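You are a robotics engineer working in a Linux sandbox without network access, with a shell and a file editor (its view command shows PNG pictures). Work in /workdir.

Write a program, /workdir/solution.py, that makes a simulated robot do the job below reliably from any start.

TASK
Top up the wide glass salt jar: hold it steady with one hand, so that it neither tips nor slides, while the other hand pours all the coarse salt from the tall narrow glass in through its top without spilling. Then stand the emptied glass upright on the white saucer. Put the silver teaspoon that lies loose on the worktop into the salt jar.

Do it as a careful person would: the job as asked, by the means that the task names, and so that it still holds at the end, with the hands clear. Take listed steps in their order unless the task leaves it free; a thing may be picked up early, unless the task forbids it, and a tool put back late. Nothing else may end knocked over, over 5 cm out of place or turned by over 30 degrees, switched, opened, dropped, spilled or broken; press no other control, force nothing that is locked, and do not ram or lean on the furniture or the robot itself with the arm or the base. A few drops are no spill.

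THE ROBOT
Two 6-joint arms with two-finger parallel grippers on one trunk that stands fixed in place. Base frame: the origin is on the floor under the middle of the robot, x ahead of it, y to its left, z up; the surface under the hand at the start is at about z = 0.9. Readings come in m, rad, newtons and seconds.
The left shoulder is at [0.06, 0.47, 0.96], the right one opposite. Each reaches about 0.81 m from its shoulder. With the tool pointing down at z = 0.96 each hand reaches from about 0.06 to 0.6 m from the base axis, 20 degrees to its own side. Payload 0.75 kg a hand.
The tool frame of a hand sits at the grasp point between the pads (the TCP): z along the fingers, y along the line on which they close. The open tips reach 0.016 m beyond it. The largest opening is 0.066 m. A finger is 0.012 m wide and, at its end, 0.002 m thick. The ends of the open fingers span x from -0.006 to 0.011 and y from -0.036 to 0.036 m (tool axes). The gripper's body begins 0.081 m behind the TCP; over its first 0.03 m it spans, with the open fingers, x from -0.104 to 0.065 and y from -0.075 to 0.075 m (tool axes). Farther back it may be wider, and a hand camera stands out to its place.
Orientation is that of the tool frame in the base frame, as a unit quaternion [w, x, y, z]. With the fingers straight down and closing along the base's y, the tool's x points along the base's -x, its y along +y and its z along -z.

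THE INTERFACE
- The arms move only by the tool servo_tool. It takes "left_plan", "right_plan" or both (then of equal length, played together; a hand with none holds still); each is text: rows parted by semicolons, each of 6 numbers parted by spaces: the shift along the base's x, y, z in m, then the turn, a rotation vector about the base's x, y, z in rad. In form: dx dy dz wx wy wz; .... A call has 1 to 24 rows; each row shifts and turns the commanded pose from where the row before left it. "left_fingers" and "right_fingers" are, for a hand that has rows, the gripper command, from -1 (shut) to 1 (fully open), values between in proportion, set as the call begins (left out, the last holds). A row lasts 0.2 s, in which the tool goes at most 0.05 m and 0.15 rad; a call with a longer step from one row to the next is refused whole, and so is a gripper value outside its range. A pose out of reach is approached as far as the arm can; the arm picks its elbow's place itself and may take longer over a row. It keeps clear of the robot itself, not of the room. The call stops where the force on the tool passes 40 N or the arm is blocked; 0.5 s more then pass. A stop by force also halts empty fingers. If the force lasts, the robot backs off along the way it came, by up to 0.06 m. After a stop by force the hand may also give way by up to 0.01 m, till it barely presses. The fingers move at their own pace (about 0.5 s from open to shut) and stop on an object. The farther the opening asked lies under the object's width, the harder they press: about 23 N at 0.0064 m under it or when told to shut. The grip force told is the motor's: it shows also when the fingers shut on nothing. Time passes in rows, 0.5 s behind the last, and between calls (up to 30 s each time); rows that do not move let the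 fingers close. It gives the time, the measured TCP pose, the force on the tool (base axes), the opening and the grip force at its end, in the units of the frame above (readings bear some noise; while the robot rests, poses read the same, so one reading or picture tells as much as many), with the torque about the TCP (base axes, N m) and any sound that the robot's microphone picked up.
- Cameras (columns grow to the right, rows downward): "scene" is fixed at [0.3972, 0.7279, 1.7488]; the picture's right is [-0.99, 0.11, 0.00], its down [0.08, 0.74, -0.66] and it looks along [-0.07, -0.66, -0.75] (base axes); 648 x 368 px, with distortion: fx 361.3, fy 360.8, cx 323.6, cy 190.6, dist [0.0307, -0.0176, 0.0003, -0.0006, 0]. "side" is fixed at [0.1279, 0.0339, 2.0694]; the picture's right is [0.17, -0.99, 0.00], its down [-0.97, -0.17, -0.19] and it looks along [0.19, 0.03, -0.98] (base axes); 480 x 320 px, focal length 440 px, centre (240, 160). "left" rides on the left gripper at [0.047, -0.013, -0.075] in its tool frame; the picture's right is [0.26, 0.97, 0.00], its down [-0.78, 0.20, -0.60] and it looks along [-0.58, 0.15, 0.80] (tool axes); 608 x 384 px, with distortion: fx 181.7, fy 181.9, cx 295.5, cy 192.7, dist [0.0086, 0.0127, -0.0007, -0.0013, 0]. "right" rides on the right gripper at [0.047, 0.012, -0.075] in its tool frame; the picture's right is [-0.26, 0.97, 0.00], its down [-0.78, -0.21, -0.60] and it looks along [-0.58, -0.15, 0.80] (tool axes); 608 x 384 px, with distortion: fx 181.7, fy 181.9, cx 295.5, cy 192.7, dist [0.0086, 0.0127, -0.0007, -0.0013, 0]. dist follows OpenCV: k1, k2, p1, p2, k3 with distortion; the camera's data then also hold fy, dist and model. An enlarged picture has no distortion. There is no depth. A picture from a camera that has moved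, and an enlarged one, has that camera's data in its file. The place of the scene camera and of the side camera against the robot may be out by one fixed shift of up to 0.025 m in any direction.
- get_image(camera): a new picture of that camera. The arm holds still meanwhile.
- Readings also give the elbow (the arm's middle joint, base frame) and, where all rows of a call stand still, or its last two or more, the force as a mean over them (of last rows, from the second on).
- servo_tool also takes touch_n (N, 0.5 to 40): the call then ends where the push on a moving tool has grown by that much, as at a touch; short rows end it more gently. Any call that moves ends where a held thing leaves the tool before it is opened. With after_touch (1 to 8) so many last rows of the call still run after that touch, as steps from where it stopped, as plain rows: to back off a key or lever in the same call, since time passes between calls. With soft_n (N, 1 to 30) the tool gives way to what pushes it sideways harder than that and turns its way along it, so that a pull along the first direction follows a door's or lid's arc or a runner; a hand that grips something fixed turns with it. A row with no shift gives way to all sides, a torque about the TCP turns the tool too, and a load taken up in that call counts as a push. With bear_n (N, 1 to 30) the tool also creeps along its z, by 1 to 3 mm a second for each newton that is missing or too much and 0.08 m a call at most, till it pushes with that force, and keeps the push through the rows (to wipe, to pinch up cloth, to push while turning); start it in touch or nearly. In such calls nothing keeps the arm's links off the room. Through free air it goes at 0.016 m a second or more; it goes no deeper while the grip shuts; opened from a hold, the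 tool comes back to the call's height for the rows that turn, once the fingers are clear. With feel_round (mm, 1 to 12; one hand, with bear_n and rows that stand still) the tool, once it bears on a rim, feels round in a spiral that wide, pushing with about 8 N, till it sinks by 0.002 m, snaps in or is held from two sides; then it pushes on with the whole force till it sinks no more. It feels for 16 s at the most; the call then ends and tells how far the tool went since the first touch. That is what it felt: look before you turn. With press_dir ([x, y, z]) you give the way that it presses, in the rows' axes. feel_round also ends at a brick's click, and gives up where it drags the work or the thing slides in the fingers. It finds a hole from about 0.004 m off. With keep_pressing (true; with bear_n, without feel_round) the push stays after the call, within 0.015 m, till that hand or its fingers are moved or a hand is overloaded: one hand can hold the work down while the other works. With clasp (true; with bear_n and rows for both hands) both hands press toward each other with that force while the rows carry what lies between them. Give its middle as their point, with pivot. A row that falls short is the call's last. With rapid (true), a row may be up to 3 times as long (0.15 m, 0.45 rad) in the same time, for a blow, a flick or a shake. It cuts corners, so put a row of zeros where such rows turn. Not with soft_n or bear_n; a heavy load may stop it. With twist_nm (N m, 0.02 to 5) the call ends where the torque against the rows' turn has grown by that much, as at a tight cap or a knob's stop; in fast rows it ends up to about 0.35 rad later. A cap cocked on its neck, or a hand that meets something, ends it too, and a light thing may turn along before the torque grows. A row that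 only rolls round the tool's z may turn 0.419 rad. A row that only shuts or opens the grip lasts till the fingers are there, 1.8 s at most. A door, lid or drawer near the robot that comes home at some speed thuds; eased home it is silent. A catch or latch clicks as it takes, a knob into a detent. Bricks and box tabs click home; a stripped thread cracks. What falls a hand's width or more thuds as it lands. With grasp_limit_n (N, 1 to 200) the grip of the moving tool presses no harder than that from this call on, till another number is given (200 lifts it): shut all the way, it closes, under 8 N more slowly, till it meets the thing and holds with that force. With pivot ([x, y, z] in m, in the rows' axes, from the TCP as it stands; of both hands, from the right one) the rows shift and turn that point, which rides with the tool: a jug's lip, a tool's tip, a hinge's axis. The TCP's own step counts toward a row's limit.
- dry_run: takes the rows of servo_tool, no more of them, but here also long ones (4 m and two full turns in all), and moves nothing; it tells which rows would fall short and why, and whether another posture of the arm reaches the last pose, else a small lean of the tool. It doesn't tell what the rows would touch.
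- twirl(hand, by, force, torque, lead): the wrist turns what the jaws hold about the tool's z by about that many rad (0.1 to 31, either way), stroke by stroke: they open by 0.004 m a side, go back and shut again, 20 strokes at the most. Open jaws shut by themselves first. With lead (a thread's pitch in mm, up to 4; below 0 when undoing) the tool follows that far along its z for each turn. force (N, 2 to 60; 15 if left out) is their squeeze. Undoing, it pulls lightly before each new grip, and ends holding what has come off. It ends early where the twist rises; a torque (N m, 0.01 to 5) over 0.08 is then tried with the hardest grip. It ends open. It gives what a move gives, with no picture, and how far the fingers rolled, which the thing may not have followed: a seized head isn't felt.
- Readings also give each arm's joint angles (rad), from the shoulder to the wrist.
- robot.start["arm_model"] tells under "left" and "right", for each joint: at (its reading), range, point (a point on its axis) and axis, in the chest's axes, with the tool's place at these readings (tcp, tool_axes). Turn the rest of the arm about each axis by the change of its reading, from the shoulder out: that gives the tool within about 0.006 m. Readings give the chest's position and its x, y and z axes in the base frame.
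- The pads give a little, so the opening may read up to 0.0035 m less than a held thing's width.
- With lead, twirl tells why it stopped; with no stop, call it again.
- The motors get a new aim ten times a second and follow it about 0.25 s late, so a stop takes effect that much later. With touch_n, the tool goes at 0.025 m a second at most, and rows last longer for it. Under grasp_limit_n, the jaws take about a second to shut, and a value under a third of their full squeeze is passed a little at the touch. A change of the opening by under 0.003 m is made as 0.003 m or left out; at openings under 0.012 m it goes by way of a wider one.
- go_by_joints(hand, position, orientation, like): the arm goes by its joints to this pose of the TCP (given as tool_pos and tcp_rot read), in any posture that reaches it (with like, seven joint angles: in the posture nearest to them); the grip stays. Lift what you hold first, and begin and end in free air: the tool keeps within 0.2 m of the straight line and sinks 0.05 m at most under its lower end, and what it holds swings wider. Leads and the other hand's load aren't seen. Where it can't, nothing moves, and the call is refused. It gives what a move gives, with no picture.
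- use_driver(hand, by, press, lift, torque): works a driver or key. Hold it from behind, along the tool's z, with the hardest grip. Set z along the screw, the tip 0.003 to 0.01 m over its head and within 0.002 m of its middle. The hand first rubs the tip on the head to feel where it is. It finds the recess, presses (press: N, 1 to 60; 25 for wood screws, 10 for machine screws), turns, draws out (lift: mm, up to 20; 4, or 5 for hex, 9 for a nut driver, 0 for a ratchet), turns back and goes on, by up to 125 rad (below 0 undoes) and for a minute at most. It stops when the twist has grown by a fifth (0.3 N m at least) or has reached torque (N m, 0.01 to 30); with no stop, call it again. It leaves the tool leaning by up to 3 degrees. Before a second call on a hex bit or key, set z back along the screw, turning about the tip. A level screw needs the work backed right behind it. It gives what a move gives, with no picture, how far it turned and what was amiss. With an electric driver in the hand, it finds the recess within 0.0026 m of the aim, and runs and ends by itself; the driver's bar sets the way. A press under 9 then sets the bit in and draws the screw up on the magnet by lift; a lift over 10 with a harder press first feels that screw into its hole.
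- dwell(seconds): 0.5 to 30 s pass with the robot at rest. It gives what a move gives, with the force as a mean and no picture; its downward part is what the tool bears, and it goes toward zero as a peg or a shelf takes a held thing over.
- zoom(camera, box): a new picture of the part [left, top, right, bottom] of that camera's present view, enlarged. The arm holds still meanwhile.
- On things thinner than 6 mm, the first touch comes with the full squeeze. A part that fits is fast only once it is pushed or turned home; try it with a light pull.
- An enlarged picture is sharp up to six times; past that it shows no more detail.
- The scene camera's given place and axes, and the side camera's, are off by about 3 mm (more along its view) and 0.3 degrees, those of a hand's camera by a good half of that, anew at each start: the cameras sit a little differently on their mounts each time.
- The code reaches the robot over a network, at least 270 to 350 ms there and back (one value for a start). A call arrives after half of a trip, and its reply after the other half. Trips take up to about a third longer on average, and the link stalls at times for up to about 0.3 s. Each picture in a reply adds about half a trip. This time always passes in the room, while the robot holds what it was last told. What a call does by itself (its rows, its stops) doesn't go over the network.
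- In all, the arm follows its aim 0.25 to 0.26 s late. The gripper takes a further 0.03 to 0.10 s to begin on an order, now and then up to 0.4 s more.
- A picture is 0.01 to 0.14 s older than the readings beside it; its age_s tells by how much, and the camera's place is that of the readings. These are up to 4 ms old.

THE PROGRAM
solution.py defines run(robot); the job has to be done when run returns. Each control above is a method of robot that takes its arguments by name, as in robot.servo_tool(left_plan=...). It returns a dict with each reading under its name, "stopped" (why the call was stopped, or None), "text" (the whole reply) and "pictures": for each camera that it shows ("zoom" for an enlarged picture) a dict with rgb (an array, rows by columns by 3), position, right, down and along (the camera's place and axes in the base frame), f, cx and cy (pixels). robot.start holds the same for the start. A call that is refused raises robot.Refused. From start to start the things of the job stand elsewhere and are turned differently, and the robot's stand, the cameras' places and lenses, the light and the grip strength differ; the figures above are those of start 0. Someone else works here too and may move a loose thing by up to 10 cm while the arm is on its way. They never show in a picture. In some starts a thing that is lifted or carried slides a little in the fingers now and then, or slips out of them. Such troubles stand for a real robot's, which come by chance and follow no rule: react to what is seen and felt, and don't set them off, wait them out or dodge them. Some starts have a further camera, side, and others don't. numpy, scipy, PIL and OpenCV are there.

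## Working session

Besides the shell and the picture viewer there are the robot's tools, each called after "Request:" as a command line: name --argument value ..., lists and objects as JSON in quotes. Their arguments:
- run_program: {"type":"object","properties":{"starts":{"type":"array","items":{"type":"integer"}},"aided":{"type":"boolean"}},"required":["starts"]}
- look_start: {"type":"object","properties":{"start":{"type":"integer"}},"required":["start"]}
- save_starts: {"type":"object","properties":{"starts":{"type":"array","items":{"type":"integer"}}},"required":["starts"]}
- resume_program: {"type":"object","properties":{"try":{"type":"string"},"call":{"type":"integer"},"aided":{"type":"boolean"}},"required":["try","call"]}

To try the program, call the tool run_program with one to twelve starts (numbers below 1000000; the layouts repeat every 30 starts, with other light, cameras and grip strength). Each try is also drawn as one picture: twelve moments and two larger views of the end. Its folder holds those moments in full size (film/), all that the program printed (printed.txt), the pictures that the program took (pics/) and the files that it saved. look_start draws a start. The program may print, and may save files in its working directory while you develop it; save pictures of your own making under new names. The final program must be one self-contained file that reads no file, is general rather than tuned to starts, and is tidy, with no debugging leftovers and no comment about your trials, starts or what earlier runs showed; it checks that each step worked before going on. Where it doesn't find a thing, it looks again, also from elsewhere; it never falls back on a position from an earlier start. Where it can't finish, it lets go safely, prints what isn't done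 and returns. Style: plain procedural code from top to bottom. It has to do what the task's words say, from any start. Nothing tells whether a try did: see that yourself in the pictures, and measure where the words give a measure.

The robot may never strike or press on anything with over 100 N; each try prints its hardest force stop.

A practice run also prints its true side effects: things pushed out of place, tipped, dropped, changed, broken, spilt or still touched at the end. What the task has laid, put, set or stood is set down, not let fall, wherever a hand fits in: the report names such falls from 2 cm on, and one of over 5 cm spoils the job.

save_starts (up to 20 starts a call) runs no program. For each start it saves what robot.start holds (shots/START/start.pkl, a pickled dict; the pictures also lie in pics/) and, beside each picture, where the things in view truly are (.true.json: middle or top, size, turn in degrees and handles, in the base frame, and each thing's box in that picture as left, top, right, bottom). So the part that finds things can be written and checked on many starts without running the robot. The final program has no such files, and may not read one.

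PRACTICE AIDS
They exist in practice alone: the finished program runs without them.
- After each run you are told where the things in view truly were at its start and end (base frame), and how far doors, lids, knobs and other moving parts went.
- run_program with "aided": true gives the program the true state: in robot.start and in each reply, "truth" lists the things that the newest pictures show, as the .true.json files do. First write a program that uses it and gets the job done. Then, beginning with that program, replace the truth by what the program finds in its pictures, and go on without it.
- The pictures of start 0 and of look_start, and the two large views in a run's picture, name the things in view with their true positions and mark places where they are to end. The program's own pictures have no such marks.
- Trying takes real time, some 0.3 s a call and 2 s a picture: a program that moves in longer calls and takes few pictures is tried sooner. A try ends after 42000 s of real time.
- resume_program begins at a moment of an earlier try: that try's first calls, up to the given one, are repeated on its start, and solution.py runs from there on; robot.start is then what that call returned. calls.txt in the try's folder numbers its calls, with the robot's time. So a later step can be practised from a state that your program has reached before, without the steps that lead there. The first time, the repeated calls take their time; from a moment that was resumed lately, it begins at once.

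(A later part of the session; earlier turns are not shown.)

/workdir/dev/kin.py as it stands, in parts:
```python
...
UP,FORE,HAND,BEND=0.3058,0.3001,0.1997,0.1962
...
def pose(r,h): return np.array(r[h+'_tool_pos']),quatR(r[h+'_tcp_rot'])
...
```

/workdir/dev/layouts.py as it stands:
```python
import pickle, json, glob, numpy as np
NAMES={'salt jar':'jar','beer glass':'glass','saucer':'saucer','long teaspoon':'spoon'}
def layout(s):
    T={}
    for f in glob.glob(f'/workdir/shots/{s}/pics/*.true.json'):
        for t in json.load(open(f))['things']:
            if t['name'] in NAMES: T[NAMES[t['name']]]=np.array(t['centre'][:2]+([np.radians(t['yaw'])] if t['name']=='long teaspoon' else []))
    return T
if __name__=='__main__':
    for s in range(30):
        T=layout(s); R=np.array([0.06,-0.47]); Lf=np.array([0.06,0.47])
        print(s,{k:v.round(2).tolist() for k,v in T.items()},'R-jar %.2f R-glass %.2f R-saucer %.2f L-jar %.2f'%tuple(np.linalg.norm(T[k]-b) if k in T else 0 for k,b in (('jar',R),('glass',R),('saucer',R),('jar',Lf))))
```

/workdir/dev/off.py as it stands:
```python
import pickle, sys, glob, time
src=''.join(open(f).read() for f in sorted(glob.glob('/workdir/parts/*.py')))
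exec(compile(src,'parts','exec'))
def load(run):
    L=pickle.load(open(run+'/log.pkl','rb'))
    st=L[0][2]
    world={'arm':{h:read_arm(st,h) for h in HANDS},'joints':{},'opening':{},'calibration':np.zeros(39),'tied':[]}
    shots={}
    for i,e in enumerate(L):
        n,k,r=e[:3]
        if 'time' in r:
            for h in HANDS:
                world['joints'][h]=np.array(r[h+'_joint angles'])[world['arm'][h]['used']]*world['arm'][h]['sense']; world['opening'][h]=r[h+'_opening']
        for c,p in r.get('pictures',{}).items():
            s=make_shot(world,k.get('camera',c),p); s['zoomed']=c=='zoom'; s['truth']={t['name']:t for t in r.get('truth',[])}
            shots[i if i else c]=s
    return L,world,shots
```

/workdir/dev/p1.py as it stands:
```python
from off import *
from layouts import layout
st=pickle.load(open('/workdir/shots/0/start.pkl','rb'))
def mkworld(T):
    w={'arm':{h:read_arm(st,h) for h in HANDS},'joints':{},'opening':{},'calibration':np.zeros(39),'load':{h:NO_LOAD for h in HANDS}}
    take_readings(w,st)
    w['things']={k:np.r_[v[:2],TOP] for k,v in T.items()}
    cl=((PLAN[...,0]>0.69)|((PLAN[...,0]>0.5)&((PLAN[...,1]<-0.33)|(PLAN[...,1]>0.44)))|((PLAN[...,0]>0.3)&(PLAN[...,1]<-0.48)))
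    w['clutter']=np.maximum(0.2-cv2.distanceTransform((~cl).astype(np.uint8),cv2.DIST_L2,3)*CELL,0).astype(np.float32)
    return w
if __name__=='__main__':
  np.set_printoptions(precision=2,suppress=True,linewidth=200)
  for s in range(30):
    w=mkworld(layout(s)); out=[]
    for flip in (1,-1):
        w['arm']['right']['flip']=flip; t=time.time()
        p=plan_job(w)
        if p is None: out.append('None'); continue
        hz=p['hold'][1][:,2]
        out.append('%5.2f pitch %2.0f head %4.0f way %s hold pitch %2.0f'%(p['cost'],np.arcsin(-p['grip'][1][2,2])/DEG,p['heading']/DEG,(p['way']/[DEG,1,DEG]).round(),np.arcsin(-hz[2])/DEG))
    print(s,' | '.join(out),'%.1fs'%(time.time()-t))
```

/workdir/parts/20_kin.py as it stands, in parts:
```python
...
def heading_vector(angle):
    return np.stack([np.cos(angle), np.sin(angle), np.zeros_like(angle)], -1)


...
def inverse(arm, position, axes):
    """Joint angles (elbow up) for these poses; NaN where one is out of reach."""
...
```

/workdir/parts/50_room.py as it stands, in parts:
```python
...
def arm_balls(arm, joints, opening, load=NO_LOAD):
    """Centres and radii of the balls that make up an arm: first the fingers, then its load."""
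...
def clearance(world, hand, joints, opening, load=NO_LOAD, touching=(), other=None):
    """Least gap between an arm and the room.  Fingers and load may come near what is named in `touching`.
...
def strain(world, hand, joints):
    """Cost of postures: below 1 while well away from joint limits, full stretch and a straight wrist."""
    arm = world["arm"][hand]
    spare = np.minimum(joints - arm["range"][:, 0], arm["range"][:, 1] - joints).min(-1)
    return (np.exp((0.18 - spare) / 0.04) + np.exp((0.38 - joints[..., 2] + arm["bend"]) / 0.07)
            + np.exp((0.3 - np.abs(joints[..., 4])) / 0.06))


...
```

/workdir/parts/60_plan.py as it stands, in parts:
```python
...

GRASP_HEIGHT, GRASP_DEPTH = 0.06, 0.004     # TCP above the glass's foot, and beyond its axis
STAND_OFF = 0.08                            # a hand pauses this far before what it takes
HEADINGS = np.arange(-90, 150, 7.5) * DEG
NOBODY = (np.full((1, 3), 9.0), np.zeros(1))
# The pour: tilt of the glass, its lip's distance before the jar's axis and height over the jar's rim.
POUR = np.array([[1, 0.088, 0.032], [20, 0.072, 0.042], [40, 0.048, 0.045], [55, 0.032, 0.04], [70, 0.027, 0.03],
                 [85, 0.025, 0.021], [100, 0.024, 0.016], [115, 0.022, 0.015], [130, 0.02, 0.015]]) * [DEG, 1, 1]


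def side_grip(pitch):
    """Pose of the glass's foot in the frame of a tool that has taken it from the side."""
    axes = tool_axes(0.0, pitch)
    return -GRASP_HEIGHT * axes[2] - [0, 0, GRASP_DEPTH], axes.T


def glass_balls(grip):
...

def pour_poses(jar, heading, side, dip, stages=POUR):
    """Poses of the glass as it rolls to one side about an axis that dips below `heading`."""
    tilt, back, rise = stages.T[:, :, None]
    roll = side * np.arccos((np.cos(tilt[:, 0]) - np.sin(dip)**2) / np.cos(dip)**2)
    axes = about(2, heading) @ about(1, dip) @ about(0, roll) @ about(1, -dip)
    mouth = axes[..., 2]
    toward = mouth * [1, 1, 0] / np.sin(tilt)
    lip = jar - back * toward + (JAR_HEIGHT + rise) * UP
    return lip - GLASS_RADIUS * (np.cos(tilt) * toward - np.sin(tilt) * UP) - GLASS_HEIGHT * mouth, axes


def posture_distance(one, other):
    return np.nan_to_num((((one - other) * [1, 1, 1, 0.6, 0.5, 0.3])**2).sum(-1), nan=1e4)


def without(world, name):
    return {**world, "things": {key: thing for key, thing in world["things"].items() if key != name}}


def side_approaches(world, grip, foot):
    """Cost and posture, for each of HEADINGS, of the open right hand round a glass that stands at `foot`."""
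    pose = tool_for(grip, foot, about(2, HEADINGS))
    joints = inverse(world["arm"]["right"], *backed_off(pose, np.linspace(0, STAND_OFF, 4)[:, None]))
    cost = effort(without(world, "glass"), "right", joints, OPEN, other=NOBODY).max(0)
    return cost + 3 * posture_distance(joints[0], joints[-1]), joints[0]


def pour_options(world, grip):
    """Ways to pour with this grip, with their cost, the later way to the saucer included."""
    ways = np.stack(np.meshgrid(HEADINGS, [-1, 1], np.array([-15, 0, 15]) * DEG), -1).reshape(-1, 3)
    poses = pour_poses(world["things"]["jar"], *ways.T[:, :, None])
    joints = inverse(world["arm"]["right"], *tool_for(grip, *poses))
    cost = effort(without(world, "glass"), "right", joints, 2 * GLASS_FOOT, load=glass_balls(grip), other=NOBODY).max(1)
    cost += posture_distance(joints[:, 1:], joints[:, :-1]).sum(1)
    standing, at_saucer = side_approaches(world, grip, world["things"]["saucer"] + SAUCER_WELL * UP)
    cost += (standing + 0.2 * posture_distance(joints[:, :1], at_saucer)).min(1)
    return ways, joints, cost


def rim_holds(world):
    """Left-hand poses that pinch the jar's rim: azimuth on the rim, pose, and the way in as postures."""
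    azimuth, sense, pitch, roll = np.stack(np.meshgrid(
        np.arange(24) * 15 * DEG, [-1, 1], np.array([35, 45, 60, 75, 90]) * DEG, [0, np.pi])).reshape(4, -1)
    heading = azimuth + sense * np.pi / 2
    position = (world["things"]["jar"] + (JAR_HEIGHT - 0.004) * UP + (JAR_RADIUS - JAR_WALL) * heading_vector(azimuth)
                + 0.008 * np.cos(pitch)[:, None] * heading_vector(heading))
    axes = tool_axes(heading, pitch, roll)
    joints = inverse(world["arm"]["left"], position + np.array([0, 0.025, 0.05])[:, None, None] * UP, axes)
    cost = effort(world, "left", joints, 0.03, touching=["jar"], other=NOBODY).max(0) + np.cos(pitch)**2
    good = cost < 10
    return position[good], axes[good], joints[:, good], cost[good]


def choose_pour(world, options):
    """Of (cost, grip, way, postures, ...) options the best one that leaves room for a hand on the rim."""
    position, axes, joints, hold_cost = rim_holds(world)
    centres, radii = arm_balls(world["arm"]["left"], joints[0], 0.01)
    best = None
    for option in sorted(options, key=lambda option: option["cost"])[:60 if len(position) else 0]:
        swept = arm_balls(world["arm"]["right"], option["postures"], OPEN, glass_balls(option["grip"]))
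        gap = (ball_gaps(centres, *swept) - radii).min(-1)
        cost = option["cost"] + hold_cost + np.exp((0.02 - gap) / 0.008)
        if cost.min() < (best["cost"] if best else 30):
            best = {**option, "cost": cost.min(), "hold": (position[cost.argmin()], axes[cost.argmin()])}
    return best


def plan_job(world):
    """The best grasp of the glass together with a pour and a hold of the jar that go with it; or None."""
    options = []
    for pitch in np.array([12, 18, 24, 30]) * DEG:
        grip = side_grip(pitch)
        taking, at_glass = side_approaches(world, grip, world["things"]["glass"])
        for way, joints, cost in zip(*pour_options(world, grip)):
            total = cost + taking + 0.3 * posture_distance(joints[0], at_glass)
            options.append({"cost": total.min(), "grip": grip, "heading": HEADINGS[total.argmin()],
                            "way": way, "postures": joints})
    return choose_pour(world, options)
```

```bash
cd /workdir && python3 - <<'E'
p='/workdir/parts/60_plan.py'
s=open(p).read()
s=s.replace('''    for option in sorted(options, key=lambda option: option["cost"])[:60 if len(position) else 0]:
''','''    for option in sorted(options, key=lambda option: option["cost"])[:60]:
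        if option["cost"] > 30 or not len(position):
            break
''')
open(p,'w').write(s)
E
cat > dev/p2.py <<'E'
from p1 import *
np.set_printoptions(precision=2,suppress=True,linewidth=200)
for s in range(30):
  w=mkworld(layout(s))
  for flip in (1,-1):
    w['arm']['right']['flip']=flip
    p=plan_job(w)
    if p is None: print(s,flip,None); continue
    g=p['grip']; ww=without(w,'glass')
    tk,q=side_approaches(w,g,w['things']['glass']); i=np.argmin(abs(HEADINGS-p['heading']))
    st_,qs=side_approaches(w,g,w['things']['saucer']+SAUCER_WELL*UP); j=(st_+0.2*posture_distance(p['postures'][0],qs)).argmin()
    print(s,flip,'cost %.1f pitch %.0f'%(p['cost'],np.arcsin(-g[1][2,2])/DEG),'take %.1f h%.0f'%(tk[i],HEADINGS[i]/DEG),q[i][3:],'place %.1f h%.0f'%(st_[j],HEADINGS[j]/DEG),qs[j][3:],'pour',(p['way']/[DEG,1,DEG]).round(),'strain %.1f'%strain(w,'right',p['postures']).max(),'gap %.0f'%(1000*clearance(ww,'right',p['postures'],0.052,glass_balls(g),other=NOBODY).min()),p['postures'][0,3:],p['postures'][-1,3:])
E
cd dev && python3 p2.py
```

```text
0 1 cost 6.7 pitch 24 take 0.5 h82 [ 1.31  0.83 -1.67] place 0.7 h52 [ 1.93  0.46 -2.17] pour [128.   1.  15.] strain 0.0 gap 4 [ 1.26  1.27 -2.05] [1.43 1.53 0.7 ]
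0 -1 cost 6.3 pitch 12 take 1.5 h45 [-0.1  -0.41  0.09] place 0.6 h52 [-0.8  -0.7   0.55] pour [75. -1. 15.] strain 0.1 gap 5 [-1.13 -0.7   0.85] [-1.75 -0.47 -0.81]
1 1 cost 5.6 pitch 18 take 0.2 h-38 [-1.35  1.34  2.15] place 0.3 h-45 [-1.02  1.66  2.45] pour [30. -1. 15.] strain 0.1 gap 4 [-1.67  0.64  1.92] [-1.24  0.84 -1.12]
1 -1 cost 7.8 pitch 18 take 0.2 h-38 [ 1.8  -1.34 -0.99] place 0.5 h-15 [ 1.79 -1.34 -0.71] pour [60.  1. 15.] strain 1.4 gap 4 [ 1.76 -0.37 -1.63] [ 2.45 -0.28  0.01]
2 1 None
2 -1 None
3 1 cost 5.4 pitch 18 take 0.2 h-7 [-1.38  1.27  2.07] place 0.3 h-52 [-1.08  1.61  2.41] pour [15. -1. 15.] strain 0.0 gap 4 [-1.59  0.86  1.97] [-1.32  1.03 -0.99]
3 -1 cost 7.3 pitch 12 take 0.9 h120 [-1.73 -1.43  1.04] place 0.6 h-22 [ 1.63 -1.36 -0.62] pour [68. -1. 15.] strain 0.3 gap 5 [-1.11 -0.42  0.97] [-2.37 -0.37 -0.1 ]
4 1 cost 15.1 pitch 12 take 1.0 h-15 [-1.45  1.36  2.12] place 0.4 h-52 [-1.    1.76  2.54] pour [38. -1.  0.] strain 3.7 gap -2 [-2.26  0.22  2.29] [-2.05  0.58 -0.2 ]
4 -1 None
5 1 cost 6.3 pitch 12 take 1.5 h30 [-2.64  0.51  2.74] place 0.4 h-38 [-1.39  1.46  2.37] pour [15. -1. 15.] strain 0.0 gap 5 [-1.89  1.04  2.45] [-1.44  0.94 -0.64]
5 -1 cost 6.1 pitch 12 take 1.2 h75 [-1.34 -0.85  1.  ] place 0.8 h38 [-0.48 -0.84  0.26] pour [75. -1. 15.] strain 0.0 gap 5 [-1.08 -0.81  0.71] [-1.58 -0.5  -1.02]
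6 1 cost 5.7 pitch 12 take 1.0 h-38 [-1.35  1.52  2.19] place 0.4 h-22 [-1.27  1.57  2.38] pour [15. -1. 15.] strain 0.1 gap 5 [-2.17  0.65  2.39] [-1.24  0.6  -1.05]
6 -1 cost 6.6 pitch 18 take 0.5 h52 [-0.84 -0.67  0.55] place 0.5 h112 [-1.82 -1.37  0.81] pour [60. -1. 15.] strain 0.4 gap 4 [-1.58 -0.53  1.38] [-1.8  -0.35 -0.71]
7 1 cost 5.7 pitch 12 take 1.1 h-15 [-1.66  0.95  2.01] place 0.4 h-68 [-1.24  1.61  2.37] pour [ 0. -1. 15.] strain 0.0 gap 5 [-1.7   1.05  2.19] [-1.29  1.04 -0.89]
7 -1 cost 7.1 pitch 12 take 1.5 h30 [-0.21 -0.44  0.17] place 0.4 h-45 [ 1.62 -1.34 -0.7 ] pour [60. -1. 15.] strain 0.4 gap 5 [-1.04 -0.53  0.85] [-2.02 -0.35 -0.49]
8 1 cost 6.0 pitch 18 take 0.5 h15 [-1.88  0.54  2.11] place 0.2 h-38 [-1.31  1.39  2.32] pour [ 0. -1. 15.] strain 0.0 gap 4 [-1.43  1.26  2.25] [-1.4   1.37 -0.57]
8 -1 cost 6.3 pitch 12 take 1.2 h68 [-1.26 -0.75  0.97] place 0.4 h-30 [ 1.66 -1.37 -0.72] pour [75. -1. 15.] strain 0.1 gap 5 [-1.04 -0.79  0.69] [-1.57 -0.47 -1.01]
9 1 cost 5.5 pitch 18 take 0.4 h-7 [-1.48  1.03  1.96] place 0.2 h-15 [-1.31  1.4   2.17] pour [15. -1. 15.] strain 0.0 gap 4 [-1.61  0.92  2.05] [-1.39  1.06 -0.85]
9 -1 cost 5.8 pitch 12 take 1.1 h75 [-1.29 -0.87  0.92] place 0.4 h112 [-1.67 -1.36  0.87] pour [90. -1. 15.] strain 0.0 gap 5 [-1.58 -0.8   1.34] [-1.98 -0.76 -0.57]
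10 1 cost 5.5 pitch 18 take 0.4 h0 [-1.71  0.77  2.08] place 0.2 h-30 [-1.23  1.49  2.3 ] pour [ 0. -1. 15.] strain 0.0 gap 4 [-1.51  1.09  2.08] [-1.39  1.22 -0.8 ]
10 -1 cost 6.6 pitch 12 take 1.2 h60 [-1.09 -0.74  0.8 ] place 0.7 h68 [-1.02 -0.99  0.51] pour [75. -1. 15.] strain 0.0 gap 5 [-1.33 -0.7   1.07] [-1.9  -0.57 -0.66]
11 1 cost 5.3 pitch 18 take 0.2 h-30 [-1.33  1.32  1.96] place 0.2 h-15 [-1.23  1.51  2.16] pour [15. -1. 15.] strain 0.9 gap 4 [-1.53  0.89  1.9 ] [-1.26  1.09 -1.13]
11 -1 cost 6.6 pitch 18 take 0.5 h45 [-0.65 -0.48  0.5 ] place 0.2 h120 [-1.76 -1.3   0.95] pour [75. -1. 15.] strain 0.3 gap 4 [-1.82 -0.49  1.67] [-2.21 -0.37 -0.27]
12 1 cost 5.7 pitch 24 take 0.2 h-38 [-1.18  1.41  2.03] place 0.2 h-22 [-1.19  1.37  2.2 ] pour [ 7. -1. 15.] strain 0.0 gap 4 [-1.38  1.02  1.95] [-1.47  1.29 -0.76]
12 -1 cost 6.3 pitch 12 take 1.1 h68 [-1.18 -0.96  0.7 ] place 0.7 h75 [-1.1  -1.01  0.56] pour [75. -1. 15.] strain 0.1 gap 5 [-1.15 -0.6   0.92] [-1.92 -0.43 -0.6 ]
13 1 cost 5.5 pitch 18 take 0.2 h-30 [-1.46  1.12  2.02] place 0.2 h-60 [-1.12  1.59  2.38] pour [ 0. -1. 15.] strain 0.0 gap 4 [-1.54  1.08  2.13] [-1.41  1.21 -0.73]
13 -1 cost 7.3 pitch 12 take 1.2 h0 [ 0.91 -0.74 -0.63] place 0.5 h-38 [ 1.69 -1.4  -0.66] pour [60. -1. 15.] strain 2.1 gap 5 [-0.82 -0.56  0.63] [-1.83 -0.26 -0.67]
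14 1 cost 6.5 pitch 12 take 1.9 h-7 [-1.79  0.95  2.21] place 0.3 h-30 [-1.35  1.5   2.31] pour [15. -1. 15.] strain 0.1 gap 5 [-2.19  0.63  2.39] [-1.22  0.58 -1.08]
14 -1 cost 6.5 pitch 12 take 1.3 h45 [-0.62 -0.62  0.45] place 0.7 h60 [-0.85 -0.9   0.46] pour [52. -1. 15.] strain 0.4 gap 5 [-1.07 -0.47  0.91] [-2.21 -0.35 -0.28]
15 1 cost 5.6 pitch 12 take 1.0 h-22 [-1.53  1.3   2.27] place 0.4 h-45 [-1.28  1.55  2.4 ] pour [15. -1. 15.] strain 0.0 gap 5 [-2.13  0.69  2.37] [-1.27  0.63 -1.  ]
15 -1 cost 7.3 pitch 12 take 1.2 h15 [ 0.77 -0.83 -0.45] place 0.4 h-30 [ 1.66 -1.37 -0.69] pour [52. -1. 15.] strain 1.3 gap 5 [-0.91 -0.46  0.76] [-2.2  -0.28 -0.28]
16 1 cost 5.8 pitch 24 take 0.2 h-38 [-1.21  1.3   1.84] place 0.1 h-30 [-1.25  1.29  2.09] pour [22. -1. 15.] strain 0.0 gap 4 [-1.66  0.49  1.89] [-1.58  0.79 -0.73]
16 -1 cost 7.2 pitch 12 take 1.8 h45 [-0.8  -0.67  0.57] place 0.6 h52 [-0.75 -0.82  0.44] pour [60. -1. 15.] strain 0.9 gap 5 [-0.97 -0.47  0.81] [-2.19 -0.31 -0.29]
17 1 cost 5.9 pitch 12 take 1.0 h-30 [-1.52  1.12  1.92] place 0.5 h-52 [-1.39  1.45  2.36] pour [-15.  -1.  15.] strain 0.0 gap 5 [-1.41  1.43  2.18] [-1.28  1.43 -0.77]
17 -1 cost 7.1 pitch 12 take 1.4 h7 [ 0.7  -0.52 -0.56] place 0.5 h-38 [ 1.53 -1.26 -0.71] pour [75. -1. 15.] strain 0.0 gap 5 [-1.29 -0.75  0.99] [-1.8  -0.59 -0.79]
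18 1 cost 5.7 pitch 12 take 1.0 h-22 [-1.58  1.24  2.27] place 0.4 h-45 [-1.17  1.64  2.47] pour [15. -1. 15.] strain 0.0 gap 5 [-2.22  0.69  2.45] [-1.34  0.6  -0.93]
18 -1 cost 6.9 pitch 12 take 1.2 h60 [-1.05 -0.91  0.62] place 0.6 h-22 [ 1.7  -1.4  -0.63] pour [52. -1. 15.] strain 1.2 gap 5 [-0.91 -0.52  0.73] [-2.   -0.29 -0.49]
19 1 None
19 -1 None
20 1 cost 5.7 pitch 18 take 0.2 h-15 [-1.39  1.23  2.  ] place 0.2 h-22 [-1.21  1.52  2.25] pour [38. -1. 15.] strain 0.6 gap 4 [-1.72  0.37  1.84] [-1.03  0.64 -1.38]
20 -1 cost 6.8 pitch 18 take 0.3 h82 [-1.48 -0.9   1.01] place 0.3 h112 [-1.77 -1.32  0.87] pour [68. -1. 15.] strain 1.9 gap 4 [-1.99 -0.33  1.89] [-2.79 -0.37  0.34]
21 1 cost 5.4 pitch 18 take 0.3 h0 [-1.54  1.11  2.21] place 0.2 h-60 [-1.16  1.55  2.34] pour [ 0. -1. 15.] strain 0.0 gap 4 [-1.54  1.05  2.09] [-1.4   1.18 -0.79]
21 -1 cost 6.6 pitch 18 take 0.3 h98 [-1.58 -1.09  0.92] place 0.3 h-38 [ 1.7  -1.26 -0.77] pour [68. -1. 15.] strain 0.5 gap 4 [-1.42 -0.55  1.18] [-1.56 -0.34 -0.97]
22 1 cost 5.4 pitch 18 take 0.2 h-22 [-1.45  1.15  2.05] place 0.2 h-45 [-1.14  1.58  2.33] pour [15. -1. 15.] strain 0.0 gap 4 [-1.79  0.6   2.03] [-1.34  0.76 -0.98]
22 -1 cost 7.3 pitch 12 take 1.4 h52 [-0.86 -0.75  0.58] place 0.9 h60 [-1.07 -1.03  0.51] pour [60. -1. 15.] strain 0.1 gap 5 [-1.3  -0.48  1.14] [-2.28 -0.46 -0.2 ]
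23 1 cost 6.8 pitch 18 take 0.7 h52 [ 2.04  0.54 -2.27] place 0.3 h-52 [-1.06  1.67  2.35] pour [128.   1.  15.] strain 0.0 gap 4 [ 1.19  1.57 -2.19] [1.32 1.7  0.67]
23 -1 cost 6.3 pitch 12 take 1.2 h60 [-1.13 -0.75  0.83] place 0.9 h60 [-1.08 -1.04  0.51] pour [75. -1. 15.] strain 0.0 gap 5 [-1.4  -0.91  1.01] [-1.75 -0.75 -0.9 ]
24 1 cost 5.5 pitch 18 take 0.2 h-30 [-1.44  1.13  1.99] place 0.3 h-60 [-1.01  1.68  2.44] pour [15. -1. 15.] strain 0.0 gap 4 [-1.75  0.62  1.99] [-1.31  0.79 -1.03]
24 -1 cost 8.2 pitch 12 take 1.3 h7 [ 0.67 -0.64 -0.48] place 0.6 h-22 [ 1.63 -1.36 -0.6 ] pour [60. -1. 15.] strain 0.1 gap 5 [-1.32 -0.46  1.17] [-2.35 -0.46 -0.12]
25 1 cost 5.3 pitch 18 take 0.2 h-30 [-1.34  1.33  2.02] place 0.2 h-22 [-1.22  1.51  2.27] pour [ 0. -1. 15.] strain 0.0 gap 4 [-1.46  1.14  2.02] [-1.36  1.28 -0.87]
25 -1 cost 6.3 pitch 12 take 1.2 h60 [-1.01 -0.82  0.66] place 0.4 h105 [-1.61 -1.32  0.74] pour [68. -1. 15.] strain 0.3 gap 5 [-1.07 -0.53  0.89] [-2.05 -0.37 -0.45]
26 1 cost 5.6 pitch 18 take 0.4 h7 [-1.73  0.76  2.09] place 0.3 h-52 [-1.06  1.61  2.47] pour [15. -1. 15.] strain 0.0 gap 4 [-1.63  0.98  2.16] [-1.44  1.1  -0.71]
26 -1 cost 6.8 pitch 12 take 1.1 h75 [-1.29 -0.87  0.92] place 0.8 h-22 [ 1.67 -1.39 -0.58] pour [75. -1. 15.] strain 0.3 gap 5 [-1.   -0.62  0.77] [-1.79 -0.37 -0.74]
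27 1 cost 27.2 pitch 12 take 1.1 h135 [ 1.27  1.73 -2.03] place 0.4 h-52 [-1.11  1.73  2.41] pour [75.  1.  0.] strain 21.7 gap -2 [ 1.5   0.12 -1.51] [1.71 0.45 0.6 ]
27 -1 None
28 1 cost 6.0 pitch 12 take 1.3 h15 [-2.36  0.58  2.54] place 0.4 h-45 [-1.15  1.64  2.5 ] pour [15. -1. 15.] strain 0.0 gap 5 [-2.18  0.7   2.42] [-1.32  0.62 -0.95]
28 -1 cost 7.1 pitch 12 take 1.3 h52 [-0.95 -0.64  0.73] place 0.7 h-15 [ 1.61 -1.35 -0.59] pour [52. -1. 15.] strain 1.5 gap 5 [-0.89 -0.5   0.72] [-2.07 -0.28 -0.41]
29 1 cost 5.7 pitch 18 take 0.2 h-38 [-1.32  1.38  2.16] place 0.2 h-38 [-1.06  1.66  2.38] pour [15. -1. 15.] strain 1.6 gap 4 [-1.63  0.6   1.85] [-1.14  0.84 -1.27]
29 -1 cost 8.3 pitch 12 take 1.2 h52 [-0.89 -0.87  0.51] place 1.0 h82 [-1.34 -1.17  0.57] pour [52. -1. 15.] strain 1.6 gap 5 [-1.22 -0.29  1.13] [-2.79 -0.49  0.35]
```

```bash
cd /workdir && cat > dev/p3.py <<'E'
from p1 import *
np.set_printoptions(precision=2,suppress=True,linewidth=200)
w=mkworld(layout(1)); p=plan_job(w); g=p['grip']
c,r=arm_balls(w['arm']['right'],p['postures'],0.057,glass_balls(g))
J=w['things']['jar']; ap=np.linalg.norm(c[...,:2]-J[:2],axis=-1)
gap=np.hypot(np.maximum(np.maximum(ap-0.062,0.058-ap),0),np.maximum(c[...,2]-TOP-0.119,0))-r
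for i in range(len(gap)): o=gap[i].argsort()[:4]; print(POUR[i]/[DEG,.001,.001],o,gap[i,o]*1000)
w=mkworld(layout(19))
print(np.sort(rim_holds(w)[3])[:10])
for pitch in (12,18,24,30):
    g=side_grip(pitch*DEG); print(side_approaches(w,g,w['things']['glass'])[0].min(), pour_options(w,g)[2].min())
E
cd dev && python3 p3.py
```

```text
[ 1. 88. 32.] [7 5 6 3] [ 9.18  9.88 12.3  13.76]
[20. 72. 42.] [ 7  5  3 41] [ 8.6   9.93 15.5  16.9 ]
[40. 48. 45.] [5 7 3 9] [ 4.18  5.43  8.85 15.17]
[55. 32. 40.] [5 7 3 1] [ 2.11  3.63  5.22 12.84]
[70. 27. 30.] [7 5 3 9] [ 3.65  4.18  8.67 16.14]
[85. 25. 21.] [ 7  5  3 28] [ 6.4   8.39 13.45 19.37]
[100.  24.  16.] [ 7  5  3 28] [12.75 15.62 20.58 22.69]
[115.  22.  15.] [ 7 46  5 28] [22.91 25.25 26.6  29.87]
[130.  20.  15.] [46  7 28 30] [18.99 35.41 37.59 37.93]
[]
1.2946223515333521 2.5056297472100546
0.9335950631496086 2.8102033720792865
1.2886149672388474 3.107507393881908
1.7138458781326813 21.869346708831827
```

```bash
cd /workdir && python3 - <<'E'
p='/workdir/parts/60_plan.py'
s=open(p).read()
s=s.replace('''GRASP_HEIGHT, GRASP_DEPTH = 0.06, 0.004     # TCP above the glass's foot, and beyond its axis
''','''SIDE_GRASPS = ((12 * DEG, 0.067), (18 * DEG, 0.057), (24 * DEG, 0.051))     # the tool's pitch and height
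GRASP_DEPTH = 0.004                         # TCP beyond the glass's axis
''')
s=s.replace('''POUR = np.array([[1, 0.088, 0.032], [20, 0.072, 0.042], [40, 0.048, 0.045], [55, 0.032, 0.04], [70, 0.027, 0.03],
                 [85, 0.025, 0.021], [100, 0.024, 0.016], [115, 0.022, 0.015], [130, 0.02, 0.015]]) * [DEG, 1, 1]''',
'''POUR = np.array([[1, 0.095, 0.032], [20, 0.078, 0.047], [40, 0.05, 0.056], [55, 0.033, 0.053], [70, 0.027, 0.042],
                 [85, 0.025, 0.03], [100, 0.024, 0.02], [115, 0.022, 0.016], [130, 0.02, 0.016]]) * [DEG, 1, 1]''')
s=s.replace('def side_grip(pitch):','def side_grip(pitch, height):').replace('-GRASP_HEIGHT * axes[2]','-height * axes[2]')
s=s.replace('''def pour_poses(jar, heading, side, dip, stages=POUR):
    """Poses of the glass as it rolls to one side about an axis that dips below `heading`."""''','''def pour_poses(jar, heading, side, dip, short, stages=POUR):
    """Poses of the glass as it rolls to one side about an axis that dips below `heading`.

    With `short` the lip keeps to the hand's side of the jar, which saves reach.
    """''')
s=s.replace('''    lip = jar - back * toward + (JAR_HEIGHT + rise) * UP
''','''    inward = toward + short[..., None] * heading_vector(heading)
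    lip = jar - back * inward / np.linalg.norm(inward, axis=-1, keepdims=True) + (JAR_HEIGHT + rise) * UP
''')
s=s.replace('''np.array([-15, 0, 15]) * DEG), -1).reshape(-1, 3)''','''np.array([-20, -10, 0, 12]) * DEG, [0, 1]), -1).reshape(-1, 4)''')
s=s.replace('''    cost += posture_distance(joints[:, 1:], joints[:, :-1]).sum(1)
''','''    cost += posture_distance(joints[:, 1:], joints[:, :-1]).sum(1) + 0.7 * ways[:, 3]
''')
s=s.replace('''    for pitch in np.array([12, 18, 24, 30]) * DEG:
        grip = side_grip(pitch)''','''    for pitch, height in SIDE_GRASPS:
        grip = side_grip(pitch, height)''')
s=s.replace('''    joints = inverse(world["arm"]["left"], position + np.array([0, 0.025, 0.05])[:, None, None] * UP, axes)
''','''    joints = inverse(world["arm"]["left"], *off_rim((position, axes), np.array([0, 0.5, 1])[:, None, None]))
''')
s=s.replace('''def rim_holds(world):''','''def off_rim(pose, share=1):
    """The pose from which the hand comes down on the jar's rim, or a share of the way to it."""
    return pose[0] + share * 0.027 * (UP - pose[1][..., 2]), pose[1]


def rim_holds(world):''')
open(p,'w').write(s)
p='/workdir/dev/p2.py'
s=open(p).read()
s=s.replace("for flip in (1,-1)","for flip in (1,)").replace("[DEG,1,DEG]","[DEG,1,DEG,1]").replace("p['postures'][-1,3:])","p['postures'][-1,3:],'hold',round(np.arcsin(-p['hold'][1][2,2])/DEG),p['hold'][1][2,0].round(1))")
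open(p,'w').write(s)
E
cd dev && time python3 p2.py
```

```text
0 1 cost 4.7 pitch 12 take 1.6 h52 [ 2.59  0.44 -2.68] place 0.6 h45 [ 2.62  0.61 -2.76] pour [105.   1.  12.   0.] strain 0.0 gap 15 [ 1.9   0.95 -2.34] [1.54 0.96 0.55] hold 35 0.8
1 1 cost 3.2 pitch 12 take 0.3 h-38 [-1.43  1.4   2.2 ] place 0.3 h-45 [-1.08  1.73  2.48] pour [30. -1. 12.  0.] strain 0.0 gap 15 [-1.89  0.69  2.12] [-1.31  0.79 -0.96] hold 35 0.8
2 1 cost 10.3 pitch 12 take 1.9 h45 [ 2.27  0.64 -2.49] place 0.6 h68 [ 2.17  0.92 -2.6 ] pour [68.  1.  0.  1.] strain 4.0 gap 6 [ 2.45  0.24 -2.48] [1.81 0.46 0.48] hold 35 0.8
3 1 cost 3.0 pitch 12 take 0.3 h-7 [-1.48  1.33  2.13] place 0.3 h-52 [-1.14  1.68  2.45] pour [15. -1. 12.  0.] strain 0.0 gap 15 [-1.75  0.91  2.11] [-1.37  0.99 -0.85] hold 35 0.8
4 1 cost 3.7 pitch 18 take 0.3 h-15 [-1.36  1.31  2.06] place 0.3 h-52 [-0.96  1.69  2.5 ] pour [30. -1. 12.  1.] strain 0.3 gap 15 [-1.86  0.44  2.02] [-1.25  0.6  -1.11] hold 35 0.8
5 1 cost 4.1 pitch 12 take 0.5 h68 [ 1.96  0.72 -2.23] place 0.8 h45 [ 2.35  0.88 -2.71] pour [120.   1.  12.   0.] strain 0.0 gap 15 [ 1.56  1.29 -2.35] [1.44 1.31 0.46] hold 35 0.8
6 1 cost 3.1 pitch 24 take 0.2 h-38 [-1.18  1.4   2.1 ] place 0.2 h-22 [-1.14  1.43  2.28] pour [ 7. -1. 12.  1.] strain 0.0 gap 15 [-1.56  0.77  1.99] [-1.65  1.03 -0.58] hold 35 0.8
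7 1 cost 3.3 pitch 12 take 0.4 h-15 [-1.65  0.94  2.  ] place 0.3 h-60 [-1.32  1.52  2.37] pour [15. -1. 12.  0.] strain 0.0 gap 15 [-2.05  0.75  2.34] [-1.52  0.77 -0.66] hold 35 0.8
8 1 cost 3.7 pitch 12 take 0.7 h22 [-2.36  0.52  2.51] place 0.3 h-38 [-1.38  1.47  2.37] pour [15. -1. 12.  0.] strain 0.0 gap 15 [-1.86  1.05  2.41] [-1.55  1.06 -0.45] hold 35 0.8
9 1 cost 3.1 pitch 24 take 0.3 h-7 [-1.35  0.98  1.86] place 0.1 h-15 [-1.22  1.34  2.12] pour [ 7. -1. 12.  1.] strain 0.0 gap 15 [-1.31  1.16  1.97] [-1.54  1.39 -0.69] hold 35 0.8
10 1 cost 3.1 pitch 12 take 0.5 h0 [-1.87  0.84  2.21] place 0.2 h-30 [-1.3   1.56  2.34] pour [ 0. -1. 12.  0.] strain 0.0 gap 15 [-1.63  1.15  2.18] [-1.42  1.2  -0.68] hold 35 0.8
11 1 cost 2.9 pitch 12 take 0.2 h-30 [-1.44  1.37  2.01] place 0.2 h-7 [-1.39  1.46  2.23] pour [15. -1. 12.  0.] strain 0.1 gap 15 [-1.69  0.93  2.04] [-1.31  1.04 -0.96] hold 35 0.8
12 1 cost 3.4 pitch 24 take 0.6 h-45 [-1.13  1.53  2.04] place 0.2 h-30 [-1.12  1.47  2.23] pour [ 0. -1. 12.  1.] strain 0.0 gap 15 [-1.23  1.31  2.  ] [-1.52  1.53 -0.68] hold 35 0.8
13 1 cost 3.1 pitch 12 take 0.3 h-30 [-1.57  1.18  2.1 ] place 0.3 h-52 [-1.26  1.57  2.42] pour [ 0. -1. 12.  0.] strain 0.0 gap 15 [-1.65  1.14  2.23] [-1.44  1.18 -0.62] hold 35 0.8
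14 1 cost 3.3 pitch 24 take 0.4 h0 [-1.61  0.68  1.99] place 0.2 h-22 [-1.28  1.26  2.21] pour [22. -1. 12.  1.] strain 0.2 gap 15 [-1.97  0.41  2.16] [-1.85  0.69 -0.42] hold 35 0.8
15 1 cost 3.0 pitch 24 take 0.2 h-22 [-1.33  1.17  2.11] place 0.2 h-45 [-1.15  1.41  2.29] pour [ 7. -1. 12.  1.] strain 0.0 gap 15 [-1.54  0.82  2.  ] [-1.64  1.07 -0.57] hold 35 0.8
16 1 cost 3.4 pitch 24 take 0.5 h-45 [-1.17  1.45  1.83] place 0.1 h-38 [-1.18  1.41  2.11] pour [-7. -1. 12.  1.] strain 0.0 gap 15 [-1.23  1.29  1.94] [-1.52  1.51 -0.79] hold 35 0.8
17 1 cost 3.7 pitch 12 take 0.6 h-7 [-1.92  0.72  2.19] place 0.5 h-45 [-1.49  1.36  2.37] pour [15. -1. 12.  0.] strain 0.0 gap 15 [-2.01  0.86  2.38] [-1.57  0.86 -0.55] hold 35 0.8
18 1 cost 3.1 pitch 24 take 0.2 h-22 [-1.37  1.11  2.1 ] place 0.2 h-45 [-1.06  1.5   2.38] pour [ 7. -1. 12.  1.] strain 0.0 gap 15 [-1.59  0.8   2.06] [-1.68  1.06 -0.5 ] hold 35 0.8
19 1 cost 4.8 pitch 12 take 0.8 h15 [-2.56  0.66  2.73] place 0.2 h-15 [-1.46  1.39  2.34] pour [15. -1. 12.  1.] strain 0.1 gap 14 [-2.39  0.68  2.6 ] [-1.73  0.51 -0.5 ] hold 35 0.8
20 1 cost 3.1 pitch 24 take 0.2 h-15 [-1.28  1.18  1.93] place 0.2 h-22 [-1.14  1.45  2.21] pour [30. -1. 12.  1.] strain 0.1 gap 15 [-1.49  0.62  1.78] [-1.5   0.87 -0.86] hold 35 0.8
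21 1 cost 3.0 pitch 12 take 0.3 h0 [-1.64  1.18  2.29] place 0.3 h-60 [-1.23  1.62  2.38] pour [ 0. -1. 12.  0.] strain 0.0 gap 15 [-1.66  1.11  2.19] [-1.43  1.16 -0.67] hold 35 0.8
22 1 cost 3.0 pitch 12 take 0.3 h-22 [-1.56  1.21  2.12] place 0.3 h-45 [-1.21  1.65  2.36] pour [15. -1. 12.  0.] strain 0.0 gap 15 [-2.01  0.67  2.24] [-1.41  0.72 -0.83] hold 35 0.8
23 1 cost 4.2 pitch 24 take 0.6 h52 [ 1.79  0.46 -2.03] place 0.9 h60 [ 1.84  0.79 -2.37] pour [90.  1. 12.  1.] strain 0.0 gap 15 [ 1.56  0.92 -2.16] [1.69 1.18 0.39] hold 35 0.8
24 1 cost 3.2 pitch 12 take 0.3 h-30 [-1.55  1.18  2.07] place 0.3 h-52 [-1.14  1.67  2.47] pour [15. -1. 12.  0.] strain 0.0 gap 15 [-1.97  0.68  2.2 ] [-1.37  0.74 -0.87] hold 35 0.8
25 1 cost 2.9 pitch 12 take 0.2 h-30 [-1.44  1.38  2.08] place 0.2 h-22 [-1.29  1.58  2.31] pour [ 0. -1. 12.  0.] strain 0.0 gap 15 [-1.57  1.19  2.12] [-1.39  1.25 -0.75] hold 35 0.8
26 1 cost 3.3 pitch 12 take 0.5 h7 [-1.88  0.83  2.23] place 0.3 h-52 [-1.11  1.68  2.5 ] pour [15. -1. 12.  0.] strain 0.0 gap 15 [-1.76  1.05  2.27] [-1.48  1.08 -0.59] hold 35 0.8
27 1 cost 5.4 pitch 12 take 0.3 h-15 [-1.42  1.41  2.13] place 0.3 h-45 [-1.19  1.66  2.39] pour [45. -1.  0.  1.] strain 1.3 gap 6 [-2.28  0.32  2.33] [-1.84  0.55 -0.45] hold 35 0.8
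28 1 cost 3.6 pitch 12 take 0.6 h15 [-2.34  0.57  2.52] place 0.3 h-45 [-1.15  1.65  2.48] pour [15. -1. 12.  0.] strain 0.0 gap 15 [-2.18  0.68  2.41] [-1.56  0.68 -0.64] hold 35 0.8
29 1 cost 3.2 pitch 24 take 0.2 h-38 [-1.23  1.32  2.11] place 0.2 h-38 [-1.    1.58  2.36] pour [15. -1. 12.  1.] strain 0.1 gap 15 [-1.48  0.68  1.8 ] [-1.51  0.92 -0.84] hold 35 0.8
real	0m42.821s
user	0m42.132s
sys	0m0.178s
```

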